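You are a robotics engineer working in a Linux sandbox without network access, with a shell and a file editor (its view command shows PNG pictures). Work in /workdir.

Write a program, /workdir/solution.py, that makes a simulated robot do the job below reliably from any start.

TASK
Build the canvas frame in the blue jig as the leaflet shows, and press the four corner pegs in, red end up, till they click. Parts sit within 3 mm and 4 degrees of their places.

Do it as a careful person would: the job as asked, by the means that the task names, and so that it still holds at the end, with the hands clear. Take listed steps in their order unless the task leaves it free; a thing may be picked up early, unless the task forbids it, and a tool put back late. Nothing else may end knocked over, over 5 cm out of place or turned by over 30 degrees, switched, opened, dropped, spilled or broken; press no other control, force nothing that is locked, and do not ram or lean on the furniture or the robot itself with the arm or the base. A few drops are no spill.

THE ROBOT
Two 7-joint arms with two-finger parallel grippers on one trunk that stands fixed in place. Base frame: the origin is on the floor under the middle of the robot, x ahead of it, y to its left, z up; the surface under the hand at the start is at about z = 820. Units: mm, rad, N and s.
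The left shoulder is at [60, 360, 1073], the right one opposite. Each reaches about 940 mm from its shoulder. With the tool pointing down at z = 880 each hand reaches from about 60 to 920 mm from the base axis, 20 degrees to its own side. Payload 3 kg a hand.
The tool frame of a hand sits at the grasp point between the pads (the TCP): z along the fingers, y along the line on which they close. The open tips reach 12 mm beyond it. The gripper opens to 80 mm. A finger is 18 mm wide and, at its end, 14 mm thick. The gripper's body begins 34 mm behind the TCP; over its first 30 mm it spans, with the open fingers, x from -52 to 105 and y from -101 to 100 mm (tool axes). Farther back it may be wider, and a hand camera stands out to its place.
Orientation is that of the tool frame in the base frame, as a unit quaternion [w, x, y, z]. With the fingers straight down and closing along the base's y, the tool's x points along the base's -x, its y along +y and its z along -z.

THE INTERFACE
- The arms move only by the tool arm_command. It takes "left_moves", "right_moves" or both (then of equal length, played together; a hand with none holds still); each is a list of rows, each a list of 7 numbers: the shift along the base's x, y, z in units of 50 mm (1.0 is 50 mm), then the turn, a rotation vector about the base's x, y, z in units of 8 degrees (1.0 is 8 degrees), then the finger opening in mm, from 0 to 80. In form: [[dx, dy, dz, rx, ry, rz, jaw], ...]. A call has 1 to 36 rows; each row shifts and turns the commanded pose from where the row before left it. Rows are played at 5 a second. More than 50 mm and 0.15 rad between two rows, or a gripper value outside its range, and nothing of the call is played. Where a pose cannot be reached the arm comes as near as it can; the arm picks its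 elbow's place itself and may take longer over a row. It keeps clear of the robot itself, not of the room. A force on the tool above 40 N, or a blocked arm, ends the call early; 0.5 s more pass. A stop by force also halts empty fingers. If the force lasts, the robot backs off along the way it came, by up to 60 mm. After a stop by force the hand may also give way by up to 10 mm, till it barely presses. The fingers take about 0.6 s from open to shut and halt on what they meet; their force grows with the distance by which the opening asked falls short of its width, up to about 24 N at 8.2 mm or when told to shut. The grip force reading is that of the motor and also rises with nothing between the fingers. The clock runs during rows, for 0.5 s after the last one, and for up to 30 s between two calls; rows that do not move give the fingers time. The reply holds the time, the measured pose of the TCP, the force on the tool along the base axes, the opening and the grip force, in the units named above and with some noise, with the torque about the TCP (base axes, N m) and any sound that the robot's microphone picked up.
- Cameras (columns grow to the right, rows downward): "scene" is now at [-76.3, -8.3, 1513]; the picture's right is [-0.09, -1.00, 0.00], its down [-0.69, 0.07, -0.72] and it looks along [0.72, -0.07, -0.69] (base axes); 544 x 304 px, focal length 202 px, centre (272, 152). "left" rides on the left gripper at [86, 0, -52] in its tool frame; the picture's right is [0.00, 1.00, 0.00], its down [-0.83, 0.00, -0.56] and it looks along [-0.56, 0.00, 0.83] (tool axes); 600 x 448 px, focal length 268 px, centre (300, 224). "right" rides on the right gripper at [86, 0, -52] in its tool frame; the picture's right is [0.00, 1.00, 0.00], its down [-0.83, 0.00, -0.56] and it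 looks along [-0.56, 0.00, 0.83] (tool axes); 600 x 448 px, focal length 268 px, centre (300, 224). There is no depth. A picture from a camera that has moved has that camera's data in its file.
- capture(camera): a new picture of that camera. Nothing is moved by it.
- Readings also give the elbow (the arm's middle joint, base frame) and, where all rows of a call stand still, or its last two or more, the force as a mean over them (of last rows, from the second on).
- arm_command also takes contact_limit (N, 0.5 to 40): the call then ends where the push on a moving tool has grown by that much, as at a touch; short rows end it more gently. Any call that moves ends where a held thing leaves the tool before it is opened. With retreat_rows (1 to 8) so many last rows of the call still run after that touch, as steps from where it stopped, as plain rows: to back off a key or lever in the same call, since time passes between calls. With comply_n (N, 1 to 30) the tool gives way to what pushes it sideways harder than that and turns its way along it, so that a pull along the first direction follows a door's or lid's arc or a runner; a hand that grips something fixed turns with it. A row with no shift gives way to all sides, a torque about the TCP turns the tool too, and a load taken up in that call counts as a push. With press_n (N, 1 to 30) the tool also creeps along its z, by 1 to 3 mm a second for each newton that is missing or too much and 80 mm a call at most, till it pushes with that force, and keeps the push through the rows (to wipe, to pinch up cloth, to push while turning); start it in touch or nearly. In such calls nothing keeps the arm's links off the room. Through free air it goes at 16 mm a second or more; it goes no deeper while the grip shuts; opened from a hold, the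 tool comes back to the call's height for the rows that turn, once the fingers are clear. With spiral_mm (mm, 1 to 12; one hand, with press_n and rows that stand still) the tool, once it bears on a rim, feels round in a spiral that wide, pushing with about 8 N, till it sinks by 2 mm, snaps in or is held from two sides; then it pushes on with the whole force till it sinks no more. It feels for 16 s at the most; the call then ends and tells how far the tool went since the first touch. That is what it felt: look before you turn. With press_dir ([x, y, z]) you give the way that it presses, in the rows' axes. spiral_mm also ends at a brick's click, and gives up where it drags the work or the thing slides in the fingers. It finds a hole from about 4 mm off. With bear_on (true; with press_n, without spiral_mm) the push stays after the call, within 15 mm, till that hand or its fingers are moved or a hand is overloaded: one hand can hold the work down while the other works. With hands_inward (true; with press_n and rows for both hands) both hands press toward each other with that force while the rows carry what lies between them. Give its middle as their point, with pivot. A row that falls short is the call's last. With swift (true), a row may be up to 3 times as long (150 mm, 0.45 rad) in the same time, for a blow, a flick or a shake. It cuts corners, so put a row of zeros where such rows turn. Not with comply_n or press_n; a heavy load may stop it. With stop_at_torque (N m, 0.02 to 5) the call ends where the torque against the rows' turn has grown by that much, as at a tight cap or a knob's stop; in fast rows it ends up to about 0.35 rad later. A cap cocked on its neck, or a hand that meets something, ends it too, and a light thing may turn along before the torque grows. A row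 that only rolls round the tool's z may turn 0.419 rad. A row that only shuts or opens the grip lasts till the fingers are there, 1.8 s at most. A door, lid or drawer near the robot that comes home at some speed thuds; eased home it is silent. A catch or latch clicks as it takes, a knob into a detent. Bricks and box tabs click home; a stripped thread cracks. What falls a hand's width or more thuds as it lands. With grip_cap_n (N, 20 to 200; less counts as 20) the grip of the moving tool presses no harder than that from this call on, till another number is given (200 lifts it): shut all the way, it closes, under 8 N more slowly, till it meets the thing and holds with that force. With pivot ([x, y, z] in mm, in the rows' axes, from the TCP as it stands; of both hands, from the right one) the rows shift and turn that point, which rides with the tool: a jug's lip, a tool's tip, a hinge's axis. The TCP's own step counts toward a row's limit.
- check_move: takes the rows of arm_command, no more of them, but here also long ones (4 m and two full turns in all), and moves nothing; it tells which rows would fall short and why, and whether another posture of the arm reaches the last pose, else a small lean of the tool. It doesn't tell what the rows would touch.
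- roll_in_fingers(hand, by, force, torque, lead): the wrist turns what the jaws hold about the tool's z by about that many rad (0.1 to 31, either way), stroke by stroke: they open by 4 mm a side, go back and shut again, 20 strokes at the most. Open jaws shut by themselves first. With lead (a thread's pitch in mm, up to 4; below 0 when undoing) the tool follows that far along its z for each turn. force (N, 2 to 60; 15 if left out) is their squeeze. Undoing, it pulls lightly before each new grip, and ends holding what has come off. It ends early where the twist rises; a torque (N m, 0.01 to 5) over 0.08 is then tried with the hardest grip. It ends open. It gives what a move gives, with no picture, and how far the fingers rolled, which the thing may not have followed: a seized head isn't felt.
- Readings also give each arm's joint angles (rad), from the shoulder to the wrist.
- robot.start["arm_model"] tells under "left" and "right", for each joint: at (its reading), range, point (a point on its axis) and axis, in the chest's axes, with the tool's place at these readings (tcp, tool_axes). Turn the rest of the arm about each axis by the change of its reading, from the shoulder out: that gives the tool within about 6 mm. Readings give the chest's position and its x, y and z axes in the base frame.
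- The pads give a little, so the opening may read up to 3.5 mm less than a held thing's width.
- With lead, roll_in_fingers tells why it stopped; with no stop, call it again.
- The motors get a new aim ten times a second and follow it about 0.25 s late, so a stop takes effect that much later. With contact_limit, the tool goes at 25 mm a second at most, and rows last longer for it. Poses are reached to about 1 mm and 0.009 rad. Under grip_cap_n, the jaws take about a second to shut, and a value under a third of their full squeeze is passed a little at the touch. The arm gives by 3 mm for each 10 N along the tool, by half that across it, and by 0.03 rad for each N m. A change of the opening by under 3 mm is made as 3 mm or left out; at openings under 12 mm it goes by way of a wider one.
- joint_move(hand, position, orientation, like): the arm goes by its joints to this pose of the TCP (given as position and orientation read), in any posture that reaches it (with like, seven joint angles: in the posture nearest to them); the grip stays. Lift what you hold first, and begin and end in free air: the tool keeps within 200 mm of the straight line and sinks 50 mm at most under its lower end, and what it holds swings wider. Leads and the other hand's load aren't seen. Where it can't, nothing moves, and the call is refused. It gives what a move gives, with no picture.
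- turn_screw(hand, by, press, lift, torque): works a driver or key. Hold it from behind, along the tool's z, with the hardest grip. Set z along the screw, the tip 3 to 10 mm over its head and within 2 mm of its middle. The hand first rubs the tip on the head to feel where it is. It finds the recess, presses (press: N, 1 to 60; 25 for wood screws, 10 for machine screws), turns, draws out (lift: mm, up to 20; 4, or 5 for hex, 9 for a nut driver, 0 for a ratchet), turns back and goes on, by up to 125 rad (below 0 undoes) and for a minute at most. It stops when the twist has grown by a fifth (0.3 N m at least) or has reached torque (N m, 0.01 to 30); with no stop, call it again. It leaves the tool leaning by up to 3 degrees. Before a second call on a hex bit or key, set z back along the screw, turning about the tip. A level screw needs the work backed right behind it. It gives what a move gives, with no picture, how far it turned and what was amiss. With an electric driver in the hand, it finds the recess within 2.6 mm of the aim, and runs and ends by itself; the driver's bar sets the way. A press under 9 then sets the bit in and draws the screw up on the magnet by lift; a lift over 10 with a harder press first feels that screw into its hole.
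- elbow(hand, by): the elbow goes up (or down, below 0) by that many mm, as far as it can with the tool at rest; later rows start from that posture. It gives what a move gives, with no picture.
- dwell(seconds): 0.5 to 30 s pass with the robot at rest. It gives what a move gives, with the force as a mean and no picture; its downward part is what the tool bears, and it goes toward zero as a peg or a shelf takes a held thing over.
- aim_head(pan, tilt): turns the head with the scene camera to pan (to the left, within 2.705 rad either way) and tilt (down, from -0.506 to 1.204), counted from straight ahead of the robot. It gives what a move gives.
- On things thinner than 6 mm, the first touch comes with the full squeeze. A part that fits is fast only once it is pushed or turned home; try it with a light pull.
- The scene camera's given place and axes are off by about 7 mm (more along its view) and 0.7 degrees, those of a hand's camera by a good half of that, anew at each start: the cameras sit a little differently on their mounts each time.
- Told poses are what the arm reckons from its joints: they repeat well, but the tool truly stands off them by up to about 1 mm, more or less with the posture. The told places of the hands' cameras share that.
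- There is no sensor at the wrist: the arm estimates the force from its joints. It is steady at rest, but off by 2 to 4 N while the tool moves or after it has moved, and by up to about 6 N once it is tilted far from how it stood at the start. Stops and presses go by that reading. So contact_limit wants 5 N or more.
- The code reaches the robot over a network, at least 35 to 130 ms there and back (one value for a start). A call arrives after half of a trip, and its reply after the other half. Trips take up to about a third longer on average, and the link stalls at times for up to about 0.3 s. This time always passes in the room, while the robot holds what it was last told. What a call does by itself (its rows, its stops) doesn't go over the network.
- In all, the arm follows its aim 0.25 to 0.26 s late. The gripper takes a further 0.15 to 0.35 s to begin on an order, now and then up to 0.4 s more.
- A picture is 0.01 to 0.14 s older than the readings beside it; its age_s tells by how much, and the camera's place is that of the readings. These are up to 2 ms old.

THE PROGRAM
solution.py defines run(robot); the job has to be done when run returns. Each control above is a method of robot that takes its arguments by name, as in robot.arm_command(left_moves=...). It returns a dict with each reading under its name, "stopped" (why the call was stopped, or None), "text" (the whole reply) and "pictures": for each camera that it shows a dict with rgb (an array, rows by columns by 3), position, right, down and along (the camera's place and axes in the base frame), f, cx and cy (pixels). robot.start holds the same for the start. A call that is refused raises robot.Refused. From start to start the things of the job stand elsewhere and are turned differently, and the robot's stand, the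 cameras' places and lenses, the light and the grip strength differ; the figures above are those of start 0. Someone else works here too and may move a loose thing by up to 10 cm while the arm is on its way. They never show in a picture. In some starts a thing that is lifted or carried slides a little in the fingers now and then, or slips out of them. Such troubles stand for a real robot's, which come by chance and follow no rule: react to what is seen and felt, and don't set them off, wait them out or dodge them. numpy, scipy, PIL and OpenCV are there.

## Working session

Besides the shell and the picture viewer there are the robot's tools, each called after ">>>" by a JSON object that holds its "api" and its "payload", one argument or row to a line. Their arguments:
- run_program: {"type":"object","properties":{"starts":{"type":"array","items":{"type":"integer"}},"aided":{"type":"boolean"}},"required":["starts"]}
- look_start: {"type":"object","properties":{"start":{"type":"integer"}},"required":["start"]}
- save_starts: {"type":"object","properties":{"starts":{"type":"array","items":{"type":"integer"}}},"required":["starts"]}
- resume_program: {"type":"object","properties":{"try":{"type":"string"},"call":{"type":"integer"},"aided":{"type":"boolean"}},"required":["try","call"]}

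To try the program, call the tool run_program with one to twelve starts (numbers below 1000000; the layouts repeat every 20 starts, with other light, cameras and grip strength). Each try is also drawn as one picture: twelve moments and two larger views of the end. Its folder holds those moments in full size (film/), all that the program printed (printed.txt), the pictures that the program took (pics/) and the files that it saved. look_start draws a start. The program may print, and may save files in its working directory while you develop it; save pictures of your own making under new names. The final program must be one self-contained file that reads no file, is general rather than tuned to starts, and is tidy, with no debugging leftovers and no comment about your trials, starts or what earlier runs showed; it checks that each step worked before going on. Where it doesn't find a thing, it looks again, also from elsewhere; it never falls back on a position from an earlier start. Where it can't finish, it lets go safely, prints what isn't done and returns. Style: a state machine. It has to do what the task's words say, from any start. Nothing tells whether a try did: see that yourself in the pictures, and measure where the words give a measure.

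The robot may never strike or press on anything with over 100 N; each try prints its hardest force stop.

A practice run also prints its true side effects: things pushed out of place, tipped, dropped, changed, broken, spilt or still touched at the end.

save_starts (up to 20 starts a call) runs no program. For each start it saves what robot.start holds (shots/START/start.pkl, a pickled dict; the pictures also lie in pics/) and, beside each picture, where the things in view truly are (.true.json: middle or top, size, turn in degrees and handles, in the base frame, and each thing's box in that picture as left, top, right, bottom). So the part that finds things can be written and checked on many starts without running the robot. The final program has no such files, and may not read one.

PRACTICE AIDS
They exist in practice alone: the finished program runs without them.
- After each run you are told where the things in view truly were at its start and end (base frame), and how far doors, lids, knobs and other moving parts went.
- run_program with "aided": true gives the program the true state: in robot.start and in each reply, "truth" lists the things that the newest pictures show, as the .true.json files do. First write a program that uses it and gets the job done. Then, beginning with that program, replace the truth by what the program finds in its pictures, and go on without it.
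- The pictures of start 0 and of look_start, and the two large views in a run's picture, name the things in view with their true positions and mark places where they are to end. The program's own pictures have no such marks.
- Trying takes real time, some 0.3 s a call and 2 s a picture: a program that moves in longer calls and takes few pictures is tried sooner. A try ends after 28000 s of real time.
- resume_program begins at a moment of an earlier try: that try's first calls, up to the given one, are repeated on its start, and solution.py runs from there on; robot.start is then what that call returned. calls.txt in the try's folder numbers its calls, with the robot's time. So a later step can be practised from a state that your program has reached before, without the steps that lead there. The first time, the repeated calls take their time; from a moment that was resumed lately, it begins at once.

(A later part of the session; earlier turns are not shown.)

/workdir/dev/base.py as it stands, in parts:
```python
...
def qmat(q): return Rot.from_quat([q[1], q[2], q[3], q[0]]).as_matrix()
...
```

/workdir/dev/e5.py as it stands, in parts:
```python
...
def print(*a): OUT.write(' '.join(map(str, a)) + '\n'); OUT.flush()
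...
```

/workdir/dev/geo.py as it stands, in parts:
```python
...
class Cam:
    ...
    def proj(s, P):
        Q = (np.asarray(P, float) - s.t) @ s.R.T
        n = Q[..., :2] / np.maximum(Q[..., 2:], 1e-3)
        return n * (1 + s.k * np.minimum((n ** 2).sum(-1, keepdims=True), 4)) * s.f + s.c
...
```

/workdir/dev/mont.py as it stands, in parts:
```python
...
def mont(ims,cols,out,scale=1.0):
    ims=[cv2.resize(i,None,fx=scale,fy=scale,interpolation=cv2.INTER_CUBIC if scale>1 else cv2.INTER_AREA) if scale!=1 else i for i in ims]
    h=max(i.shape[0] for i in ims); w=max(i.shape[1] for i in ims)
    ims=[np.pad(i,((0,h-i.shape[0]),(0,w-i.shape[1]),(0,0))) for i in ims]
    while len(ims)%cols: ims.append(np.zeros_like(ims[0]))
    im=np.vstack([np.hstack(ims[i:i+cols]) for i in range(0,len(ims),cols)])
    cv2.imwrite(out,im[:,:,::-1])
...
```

View /workdir/view/m1.png

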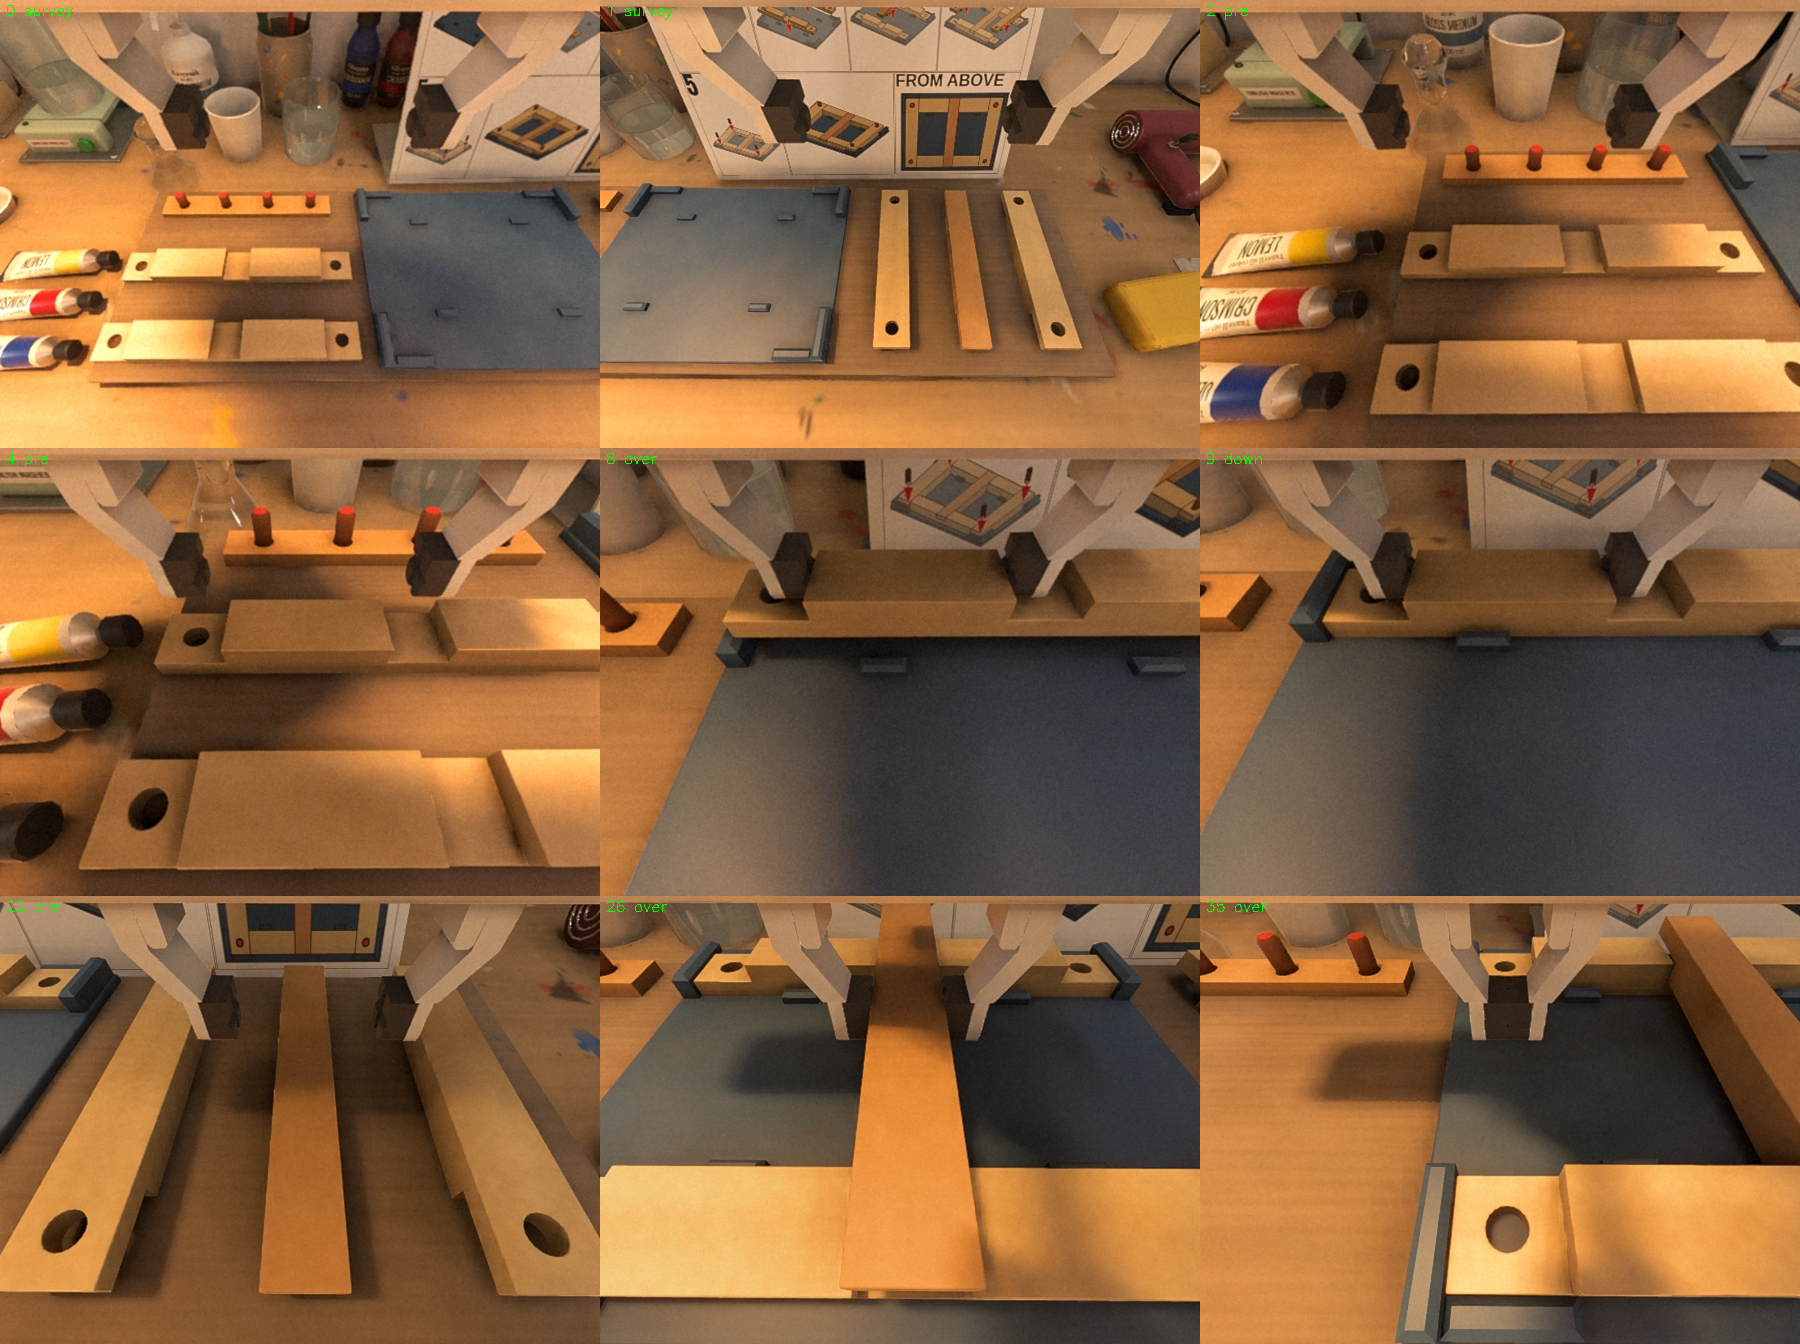

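View /workdir/view/m.png

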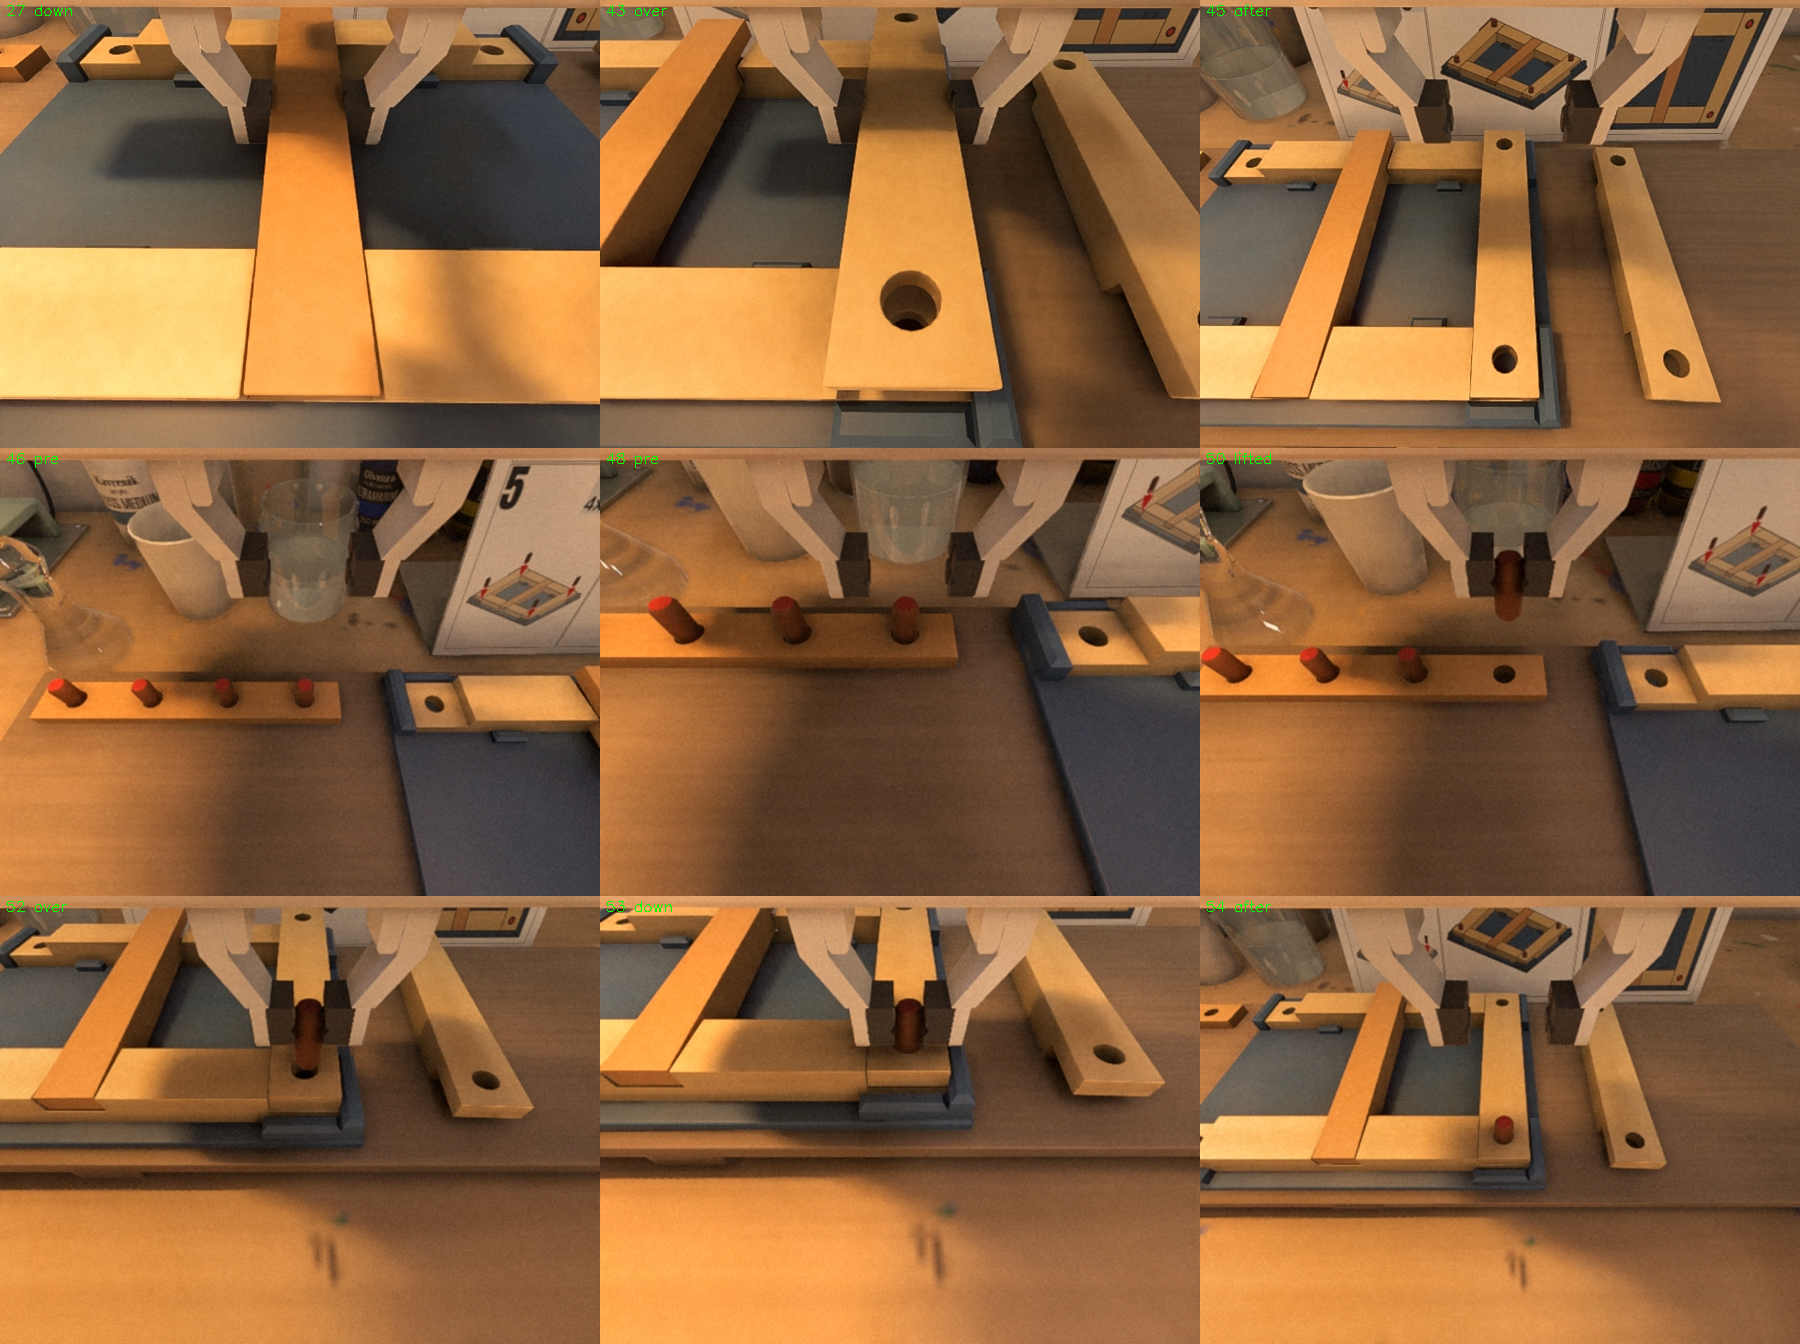

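```bash
cd /workdir && python3 - <<'E'
import pickle,glob,numpy as np,sys
sys.path.insert(0,'dev')
from base import *
L=pickle.load(open('runs/006_start0/log.pkl','rb'))
l=L[8]
print({k:v for k,v in l['before'].items() if k not in('text','truth')})
print({k:v for k,v in l['pic'].items() if k!='rgb'})
print([k for k in l['reply']], l['reply']['truth'][:3])
for f in sorted(glob.glob('runs/00[4-7]*/log.pkl')):
    L=pickle.load(open(f,'rb'))
    print(f,{(tuple(t['centre']),t['yaw']) for l in L for t in l['reply'].get('truth',[]) if 'jig' in t['name']})
for s in range(20):
    S=pickle.load(open(f'shots/{s}/start.pkl','rb'))
    o=[]
    for h in('left','right'):
        p=S['pictures'][h]; R=qmat(S[h+'_orientation'])
        o+=[np.round(S[h+'_position']),np.round(R.T@(np.array(p['position'])-S[h+'_position']),1),round(p['f'],1)]
    print(s,*o)
for h in('left','right'): print([(j['range']) for j in S['arm_model'][h]['joints']] if 'joints' in S['arm_model'][h] else S['arm_model'][h])
E
```

```text
{'stopped': None, 'time': 27.6, 'left_position': [694.7, 0.0, 893.5], 'left_orientation': [0.001, 0.001, 1.0, 0.0], 'left_force': [0.4, -1.8, 0.6], 'left_wrist_torque': [0.15, 0.1, -0.01], 'left_gripper_width': 73.2, 'left_grip_force': 23.9, 'left_joint angles': [0.456, 0.759, 0.08, 1.407, -0.066, 0.977, 0.55], 'left_elbow': [305.9, 232.1, 1246.1], 'right_position': [430.3, -469.4, 1020.6], 'right_orientation': [0.001, -0.001, 1.0, 0.0], 'right_force': [-0.2, -1.4, -0.2], 'right_wrist_torque': [0.09, -0.12, 0.02], 'right_gripper_width': 80.1, 'right_grip_force': 0.1, 'right_joint angles': [-0.11, -0.438, -0.176, 2.653, -0.094, 0.922, -0.215], 'right_elbow': [-2.0, -368.0, 1394.0], "left joints allow a turn about the tool's z of": [4.538, -1.745], 'chest position': [-0.2, 0.0, 1073.0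], 'chest axes': [[1.0, 0.0, 0.0003], [0.0, 1.0, 0.0001], [-0.0003, -0.0001, 1.0]], 'head pan, tilt': [-0.094, 0.766]}
{'position': array([608.6,   0.7, 944.8]), 'right': array([ 0.,  1., -0.]), 'down': array([0.83, 0.  , 0.56]), 'along': array([ 0.56, -0.  , -0.83]), 'f': 268.1, 'cx': 300.0, 'cy': 224.0, 'age_s': 0.037}
['stopped', 'text', 'taken', 'truth'] [{'name': 'squaring jig', 'centre': [621.0, -50.0, 855.0], 'size': [264.0, 204.0, 19.0], 'yaw': -90.0, 'tilt': 0, 'foot_top_z': [846.0, 865.0]}, {'name': 'long frame bar', 'centre': [543.0, 218.0, 855.0], 'size': [240.0, 32.0, 18.0], 'yaw': -90.0, 'tilt': 0, 'foot_top_z': [846.0, 864.0]}, {'name': 'short frame bar', 'centre': [621.0, -240.0, 855.0], 'size': [180.0, 32.0, 18.0], 'yaw': 0.0, 'tilt': 0, 'foot_top_z': [846.0, 864.0]}]
runs/004_start4/log.pkl {((571.0, -100.0, 855.0), -90.0)}
runs/005_start11/log.pkl {((571.0, -50.0, 855.0), -90.0)}
runs/006_start0/log.pkl {((621.0, -50.0, 855.0), -90.0)}
runs/006_start1/log.pkl {((571.0, -50.0, 855.0), -90.0)}
runs/006_start2/log.pkl {((621.0, 50.0, 855.0), -90.0)}
runs/006_start3/log.pkl {((571.0, -100.0, 855.0), -90.0)}
runs/006_start5/log.pkl {((621.0, -150.0, 855.0), -90.0)}
runs/006_start6/log.pkl {((571.0, -50.0, 855.0), -90.0)}
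runs/007_start10/log.pkl {((571.0, -50.0, 855.0), -90.0)}
runs/007_start12/log.pkl {((671.0, 0.0, 855.0), -90.0)}
runs/007_start13/log.pkl {((571.0, 50.0, 855.0), -90.0)}
runs/007_start14/log.pkl {((621.0, -150.0, 855.0), -90.0)}
runs/007_start15/log.pkl {((671.0, 50.0, 855.0), -90.0)}
runs/007_start16/log.pkl {((571.0, -150.0, 855.0), -90.0)}
runs/007_start17/log.pkl {((571.0, -50.0, 855.0), -90.0)}
runs/007_start18/log.pkl {((671.0, 0.0, 855.0), -90.0)}
runs/007_start19/log.pkl {((571.0, 50.0, 855.0), -90.0)}
runs/007_start7/log.pkl {((571.0, -50.0, 855.0), -90.0)}
runs/007_start8/log.pkl {((571.0, -100.0, 855.0), -90.0)}
runs/007_start9/log.pkl {((571.0, 0.0, 855.0), -90.0)}
0 [ 650.  200. 1186.] [ 86.2  -0.2 -52.5] 268.1 [ 535. -239. 1180.] [ 86.7  -1.1 -52.2] 268.1
1 [ 506.  200. 1140.] [ 86.5   0.3 -53.1] 268.1 [ 585. -330. 1176.] [ 85.6   1.4 -52.2] 268.1
2 [ 490.  220. 1184.] [ 86.    0.  -52.8] 268.1 [ 603. -224. 1126.] [ 85.    0.  -52.3] 268.1
3 [ 516.  118. 1168.] [ 86.1   0.3 -52.9] 268.1 [ 583. -358. 1144.] [ 84.7   0.1 -52.2] 268.1
4 [ 566.  186. 1142.] [ 85.8   0.4 -53.2] 268.1 [ 578. -324. 1105.] [ 85.2  -1.1 -52. ] 268.1
5 [ 662.  193. 1150.] [ 87.    0.1 -53.1] 268.1 [ 556. -384. 1162.] [ 88.1   1.4 -51. ] 268.1
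6 [ 608.  177. 1184.] [ 86.4  -0.5 -52.5] 268.1 [ 548. -346. 1187.] [ 87.3  -0.6 -52.2] 268.1
7 [ 527.  224. 1141.] [ 87.   -0.2 -52.9] 268.1 [ 637. -289. 1176.] [ 87.2   1.  -52.1] 268.1
8 [ 518.  152. 1168.] [ 85.9   0.  -52.8] 268.1 [ 566. -308. 1113.] [ 85.3  -0.8 -52.2] 268.1
9 [ 523.  184. 1145.] [ 86.3  -0.5 -52.7] 268.1 [ 470. -243. 1188.] [ 87.5  -0.4 -51.8] 268.1
10 [ 564.  154. 1159.] [ 86.6  -0.7 -52.8] 268.1 [ 618. -296. 1085.] [ 88.   -0.1 -52. ] 268.1
11 [ 582.  256. 1102.] [ 86.2  -0.3 -52.5] 268.1 [ 501. -278. 1174.] [ 87.3  -1.  -52. ] 268.1
12 [ 466.  228. 1140.] [ 86.7   0.2 -52.6] 268.1 [ 546. -259. 1112.] [ 85.6   1.  -52.4] 268.1
13 [ 601.  279. 1172.] [ 86.8   0.1 -53. ] 268.1 [ 509. -183. 1087.] [ 86.5   1.7 -52. ] 268.1
14 [ 511.   90. 1186.] [ 85.9  -0.2 -52.8] 268.1 [ 486. -327. 1173.] [ 86.5  -1.7 -52.1] 268.1
15 [ 528.  270. 1103.] [ 86.7  -0.5 -53. ] 268.1 [ 603. -185. 1130.] [ 87.5   1.1 -52.3] 268.1
16 [ 335.   29. 1174.] [ 86.6  -0.1 -53.1] 268.1 [ 572. -343. 1124.] [ 87.9   0.2 -51.9] 268.1
17 [ 659.  201. 1105.] [ 86.6  -0.4 -52.9] 268.1 [ 595. -366. 1174.] [ 87.4  -1.6 -52.2] 268.1
18 [ 506.  184. 1085.] [ 86.8   0.5 -52.9] 268.1 [ 597. -241. 1145.] [ 85.3   0.9 -52. ] 268.1
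19 [ 535.  343. 1159.] [ 84.8  -0.3 -50.2] 268.1 [ 541. -116. 1139.] [ 89.5   1.7 -50.6] 268.1
{'at': [0.05411, -0.26599, -0.01588, 2.13524, -0.00454, 1.272, 0.04032], 'range': [[-2.86234, 2.86234], [-1.72788, 1.72788], [-2.86234, 2.86234], [0.10472, 3.03687], [-2.86234, 2.86234], [-0.57596, 3.12414], [-3.64774, 2.07694]], 'point': [[60.0, 360.0, 0.0], [60.0, 360.0, 0.0], [-22.9, 364.5, 304.9], [56.6, 361.5, 326.6], [447.6, 346.1, 292.5], [447.6, 346.1, 292.5], [535.6, 342.6, 185.5]], 'axis': [[0.0, 0.0, -1.0], [0.0541, 0.9985, 0.0], [0.2624, -0.0142, -0.9648], [0.0389, 0.9992, -0.0042], [-0.955, 0.0384, 0.2941], [0.0402, 0.9992, 0.0001], [-0.0003, -0.0001, 1.0]], 'slides': [False, False, False, False, False, False, False], 'tcp': [535.6, 342.6, 85.5], 'tool_axes': [[-1.0, -0.0001, -0.0003], [-0.0001, 1.0, 0.0001], [0.0003, 0.0001, -1.0]]}
{'at': [0.3845, -0.06632, 0.08273, 1.97117, 0.00593, 1.23622, 0.46565], 'range': [[-2.86234, 2.86234], [-1.72788, 1.72788], [-2.86234, 2.86234], [0.10472, 3.03687], [-2.86234, 2.86234], [-0.57596, 3.12414], [-3.64774, 2.07694]], 'point': [[60.0, -360.0, 0.0], [60.0, -360.0, 0.0], [40.6, -367.9, 315.3], [114.1, -330.8, 320.8], [462.2, -155.5, 272.7], [462.2, -155.5, 272.7], [540.9, -116.0, 165.7]], 'axis': [[0.0, 0.0, 1.0], [-0.3751, 0.927, 0.0], [-0.0615, -0.0249, 0.9978], [-0.4503, 0.8929, -0.0055], [0.8443, 0.4238, -0.3281], [-0.4486, 0.8937, 0.0], [0.0002, 0.0002, -1.0]], 'slides': [False, False, False, False, False, False, False], 'tcp': [540.9, -116.0, 65.7], 'tool_axes': [[-1.0, 0.0004, -0.0002], [0.0004, 1.0, 0.0002], [0.0002, 0.0002, -1.0]]}
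```

```bash
cd /workdir && python3 - <<'E'
import pickle,glob,numpy as np,sys
sys.path.insert(0,'dev')
from base import *
np.set_printoptions(precision=5)
L=pickle.load(open('runs/006_start0/log.pkl','rb'))
print({k:v for k,v in L[8]['pic'].items() if k!='rgb'})
np.set_printoptions(precision=2)
for r in('006_start0','006_start2','005_start11'):
  L=pickle.load(open(f'runs/{r}/log.pkl','rb'))
  for h in('left','right'):
    A=[]
    for l in L:
        if l['hand']!=h: continue
        p=l['pic']; Rc=np.array([p['right'],p['down'],p['along']]); R=qmat(l['before'][h+'_orientation'])
        Rm=np.array([[0,1,0],[-.8267,0,-.5626],[-.5626,0,.8267]]); Rt=Rc.T@Rm
        A.append(np.r_[p['position']-Rt@[86.35,0,-51.5]-l['before'][h+'_position'],np.degrees(Rot.from_matrix(Rt@R.T).as_rotvec())])
    A=np.array(A); print(r,h,A.mean(0),A.std(0),np.abs(A-A.mean(0)).max(0))
E
cat runs/007_start13/out.txt | cut -c1-220 | head -50
```

```text
{'position': array([608.6,   0.7, 944.8]), 'right': array([ 0.0006,  1.    , -0.0029]), 'down': array([0.8271, 0.0012, 0.562 ]), 'along': array([ 0.562 , -0.0027, -0.8271]), 'f': 268.1, 'cx': 300.0, 'cy': 224.0, 'age_s': 0.037}
006_start0 left [ 0.26 -0.32  1.1  -0.09  0.05 -0.02] [0.17 0.27 0.35 0.06 0.05 0.04] [0.5  0.82 1.36 0.2  0.13 0.12]
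006_start0 right [-0.59 -1.23  0.49 -0.08  0.04 -0.02] [0.26 0.32 0.35 0.05 0.05 0.05] [0.73 0.84 0.95 0.15 0.15 0.14]
006_start2 left [ 0.05  0.37  1.26 -0.01  0.07  0.04] [0.25 0.29 0.38 0.05 0.04 0.05] [0.99 0.96 1.42 0.18 0.1  0.13]
006_start2 right [ 1.16 -0.01  0.42  0.01  0.08  0.03] [0.25 0.3  0.37 0.05 0.05 0.05] [0.55 0.79 0.77 0.13 0.08 0.13]
005_start11 left [ 0.09 -0.4   1.39  0.02  0.02 -0.01] [0.17 0.13 0.09 0.02 0.03 0.03] [0.41 0.31 0.28 0.06 0.1  0.09]
005_start11 right [-1.05 -1.03  0.52 -0.01 -0.01  0.01] [0.04 0.13 0.14 0.04 0.03 0.04] [0.11 0.22 0.35 0.1  0.09 0.08]
long (-3, 268)
     gripped (array([  0.1, -50.6, -13.6]), -90.0, 0) w 73.2 t 9.5
     lifted (array([ -0.1, -50.9, -13.4]), -90.0, 0) w 73.2 t 10.7
     carried (array([ -0.1, -50.1, -13. ]), -90.0, 0) w 73.2 t 14.2
     over (array([ -0.3, -50.1, -13.9]), -90.0, 0) w 73.2 t 15.0
     down (array([  0. , -50.9, -13.3]), -90.0, 0) w 73.2 t 17.4
long (-78, 268)
     gripped (array([  0.1, -50. , -13.4]), -90.0, 0) w 73.2 t 28.2
     lifted (array([  0.2, -50. , -13. ]), -90.0, 0) w 73.2 t 29.4
     carried (array([  0. , -50.3, -13.1]), -90.0, 0) w 73.2 t 32.8
     over (array([  0.1, -50.2, -13.7]), -90.0, 0) w 73.2 t 33.6
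     down (array([  0.2, -49.7, -13.2]), -90.0, 0) w 73.2 t 35.9
brace (0, -265)
  MOVED brace [   0. -265.  855.] -> [  12. -229.  855.] 2.0 0 hand z 895 t 46.4
    ALL [('squari', [0, 0, 855], -90, 0), ('long f', [-74, 1, 861], -90, 0), ('short ', [0, -190, 855], 0, 0), ('long f', [74, 0, 861], -90, 0), ('short ', [0, -340, 855], 0, 0), ('cross ', [12, -229, 855], 2, 0), ('corn
     gripped (array([ -0.4,  -0.3, -21.2]), 2.0, 0) w 0.0 t 50.8
     lifted (array([  0.1,   0.1, -40.7]), 2.0, 0) w 0.0 t 51.9
  LOST
    ALL [('squari', [0, 0, 855], -90, 0), ('long f', [-74, 1, 861], -90, 0), ('short ', [0, -192, 855], 0, 0), ('long f', [74, 0, 861], -90, 0), ('short ', [0, -340, 855], 0, 0), ('cross ', [12, -229, 855], 2, 0), ('corn
short (0, -190)
     gripped (array([ -0.3,  -3.9, -21.3]), 1.0, 0) w 0.0 t 64.2
     lifted (array([ -0.1,  -3.4, -40.7]), 1.0, 0) w 0.0 t 65.2
  LOST
    ALL [('squari', [0, 0, 855], -90, 0), ('long f', [-74, 1, 861], -90, 0), ('short ', [0, -195, 855], 1, 0), ('long f', [74, 0, 861], -90, 0), ('short ', [0, -340, 855], 0, 0), ('cross ', [12, -225, 855], 2, 0), ('corn
short (0, -340)
     gripped (array([-0.2,  0.2, -6.2]), 0.0, 0) w 31.2 t 79.7
     lifted (array([-0.2,  0.5, -6.4]), 0.0, 0) w 31.2 t 80.9
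     carried (array([-0.2,  0.3, -6.5]), 0.0, 0) w 31.2 t 83.9
     over (array([-0.4, -0.3, -6.2]), 0.0, 0) w 31.2 t 84.7
     down (array([-0.5, -0.6, -6.3]), 0.0, 0) w 31.2 t 86.5
peg (80, 189)
     gripped (array([ -1.3,   0.2, -12.9]), -90.0, 1) w 10.8 t 101.2
     lifted (array([ -1.7,   0.3, -13.2]), -90.0, 1) w 10.8 t 102.5
     carried (array([ -0.9,   0.2, -13.4]), -90.0, 0) w 10.8 t 106.5
     over (array([ -1.4,   0.1, -13.2]), -90.0, 0) w 10.8 t 107.3
     down (array([ -1.3,   0.3, -13.7]), -90.0, 0) w 10.8 t 108.5
peg (80, 241)
     gripped (array([ -0.7,  -0.1, -14.7]), -90.0, 1) w 10.4 t 118.1
     lifted (array([ -0.9,  -0.7, -14.7]), -90.0, 1) w 10.4 t 119.4
     carried (array([ -0.4,   0. , -14.5]), -90.0, 1) w 10.4 t 121.4
     over (array([ -0.4,   0.6, -14.5]), -90.0, 1) w 10.4 t 122.2
     down (array([ -0.1,   0.3, -14.3]), -90.0, 1) w 10.4 t 124.7
peg (80, 293)
     gripped (array([  0.2,  -0.1, -14.3]), -90.0, 1) w 10.4 t 133.6
     lifted (array([  0.1,  -0.1, -14.2]), -90.0, 1) w 10.4 t 134.8
     carried (array([  0.7,   0.2, -14.6]), -90.0, 1) w 10.4 t 138.0
     over (array([  0.7,  -0.3, -14.8]), -90.0, 1) w 10.4 t 138.8
     down (array([  0.4,   0.3, -14.1]), -90.0, 1) w 10.4 t 140.9
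peg (80, 345)
     gripped (array([  0.2,   0. , -14.9]), -90.0, 1) w 10.8 t 150.0
```

```bash
cd /workdir && cat > dev/fing.py <<'E'
import pickle,numpy as np,cv2,sys
sys.path.insert(0,'dev')
from geo import *; from base import *; from mont import mont
L=pickle.load(open('runs/005_start11/log.pkl','rb'))
ims=[]
for i in(3,5,7,19,21,23):
    l=L[i]; h=l['hand']; c=Cam(l['pic']); w=l['before'][h+'_gripper_width']/2
    R=qmat(l['before'][h+'_orientation']); p=np.array(l['before'][h+'_position'])
    im=cv2.resize((255*(l['pic']['rgb']/255.)**.6).astype(np.uint8),None,fx=1.5,fy=1.5,interpolation=cv2.INTER_CUBIC)
    for s in(1,-1):
        for quad in([(w,12),(w+15,12),(w+17,-10),(w,-12)],[(w+8,-10),(w+17,-6),(max(w,20)+42,-40),(w*.8+8,-40)]):
            P=np.array([[x,s*y,z] for y,z in quad for x in(-10,10)])
            uv=(c.proj(P@R.T+p)+.5)*1.5
            cv2.polylines(im,[cv2.convexHull(uv.astype(np.int32))],True,(0,255,0),1)
    ims.append(im[400:])
mont(ims,2,'view/m.png')
E
python3 dev/fing.py
```

```text
(no output)
```

View /workdir/view/m.png

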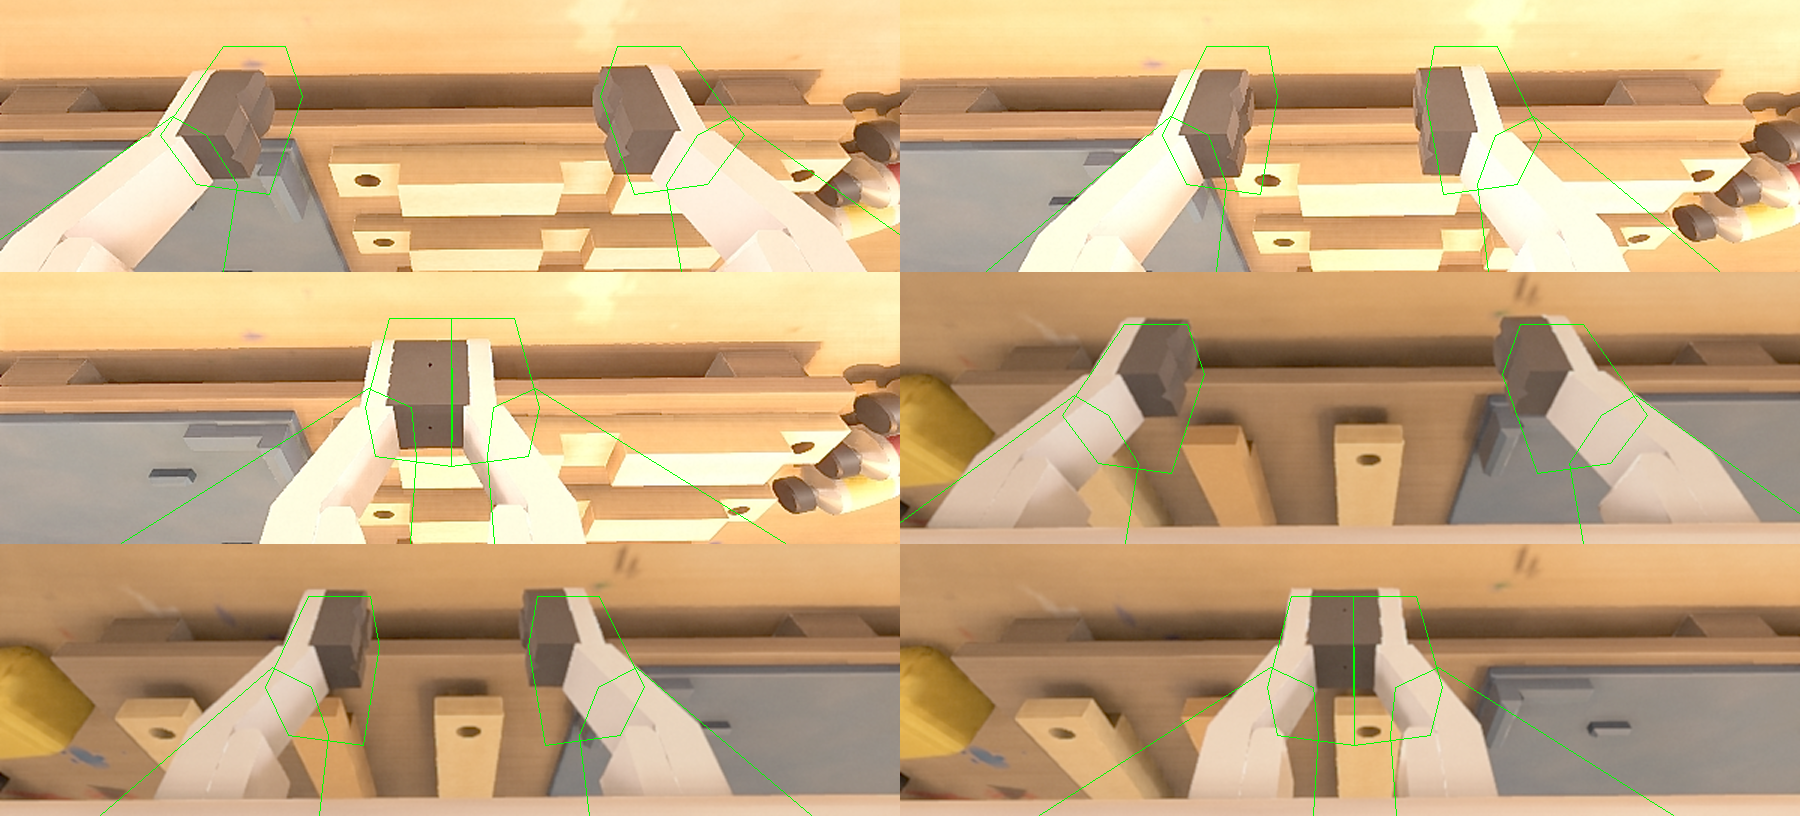

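```bash
cd /workdir && python3 - <<'E'
import pickle,numpy as np,cv2,sys
sys.path.insert(0,'dev')
from geo import *; from mont import mont
ims=[]
def crop(l,P,s=5,r=40):
    c=Cam(l['pic']); u,v=c.proj(np.array(P,float)).astype(int)
    im=np.pad(l['pic']['rgb'],((r,r),(r,r),(0,0)))[v:v+2*r,u:u+2*r][::-1,::-1]
    if im.shape[:2]==(2*r,2*r): ims.append(cv2.resize((255*(im/255.)**.7).astype(np.uint8),None,fx=s,fy=s,interpolation=cv2.INTER_CUBIC))
for r,idx in(('006_start0',[48,50,52,54]),('006_start2',[49,51,53,55]),('004_start4',[28,29,33]),('007_start7',[-1]),):
    L=pickle.load(open(f'runs/{r}/log.pkl','rb'))
    for i in idx:
        l=L[i]; p=np.array(l['before'][l['hand']+'_position'])
        T=[t for t in l['reply']['truth'] if 'peg' in t['name']]
        t=min(T,key=lambda t:np.linalg.norm(np.array(t['centre'])[:2]-p[:2])-t['tilt']); print(r,i,l['tag'],t)
        crop(l,t['centre'])
mont(ims,4,'view/m.png')
E
```

```text
006_start0 48 pre {'name': 'corner peg', 'centre': [701.0, 139.0, 860.0], 'size': [12.0, 12.0, 28.0], 'yaw': -90.0, 'tilt': 0, 'foot_top_z': [846.0, 874.0]}
006_start0 50 lifted {'name': 'corner peg', 'centre': [701.0, 138.0, 917.0], 'size': [12.0, 12.0, 28.0], 'yaw': -90.0, 'tilt': 1, 'foot_top_z': [903.0, 931.0]}
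006_start0 52 over {'name': 'corner peg', 'centre': [546.0, -155.0, 889.0], 'size': [12.0, 12.0, 28.0], 'yaw': -117.0, 'tilt': 0, 'foot_top_z': [875.0, 903.0]}
006_start0 54 after {'name': 'corner peg', 'centre': [547.0, -155.0, 873.0], 'size': [12.0, 12.0, 28.0], 'yaw': -117.0, 'tilt': 0, 'foot_top_z': [859.0, 887.0]}
006_start2 49 pre {'name': 'corner peg', 'centre': [701.0, 239.0, 860.0], 'size': [12.0, 12.0, 28.0], 'yaw': -90.0, 'tilt': 0, 'foot_top_z': [846.0, 874.0]}
006_start2 51 lifted {'name': 'corner peg', 'centre': [701.0, 239.0, 916.0], 'size': [12.0, 12.0, 28.0], 'yaw': -90.0, 'tilt': 1, 'foot_top_z': [902.0, 930.0]}
006_start2 53 over {'name': 'corner peg', 'centre': [547.0, -55.0, 888.0], 'size': [12.0, 12.0, 28.0], 'yaw': -90.0, 'tilt': 1, 'foot_top_z': [874.0, 902.0]}
006_start2 55 after {'name': 'corner peg', 'centre': [547.0, -55.0, 872.0], 'size': [12.0, 12.0, 28.0], 'yaw': -91.0, 'tilt': 3, 'foot_top_z': [857.0, 886.0]}
004_start4 28 held {'name': 'corner peg', 'centre': [652.0, 90.0, 919.0], 'size': [12.0, 12.0, 28.0], 'yaw': -90.0, 'tilt': 0, 'foot_top_z': [905.0, 933.0]}
004_start4 29 over {'name': 'corner peg', 'centre': [645.0, 4.0, 888.0], 'size': [12.0, 12.0, 28.0], 'yaw': -90.0, 'tilt': 1, 'foot_top_z': [874.0, 902.0]}
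004_start4 33 after {'name': 'corner peg', 'centre': [645.0, 4.0, 866.0], 'size': [12.0, 12.0, 28.0], 'yaw': -90.0, 'tilt': 0, 'foot_top_z': [852.0, 880.0]}
007_start7 -1 end {'name': 'corner peg', 'centre': [598.0, 18.0, 858.0], 'size': [12.0, 12.0, 28.0], 'yaw': 118.0, 'tilt': 90, 'foot_top_z': [850.0, 866.0]}
```

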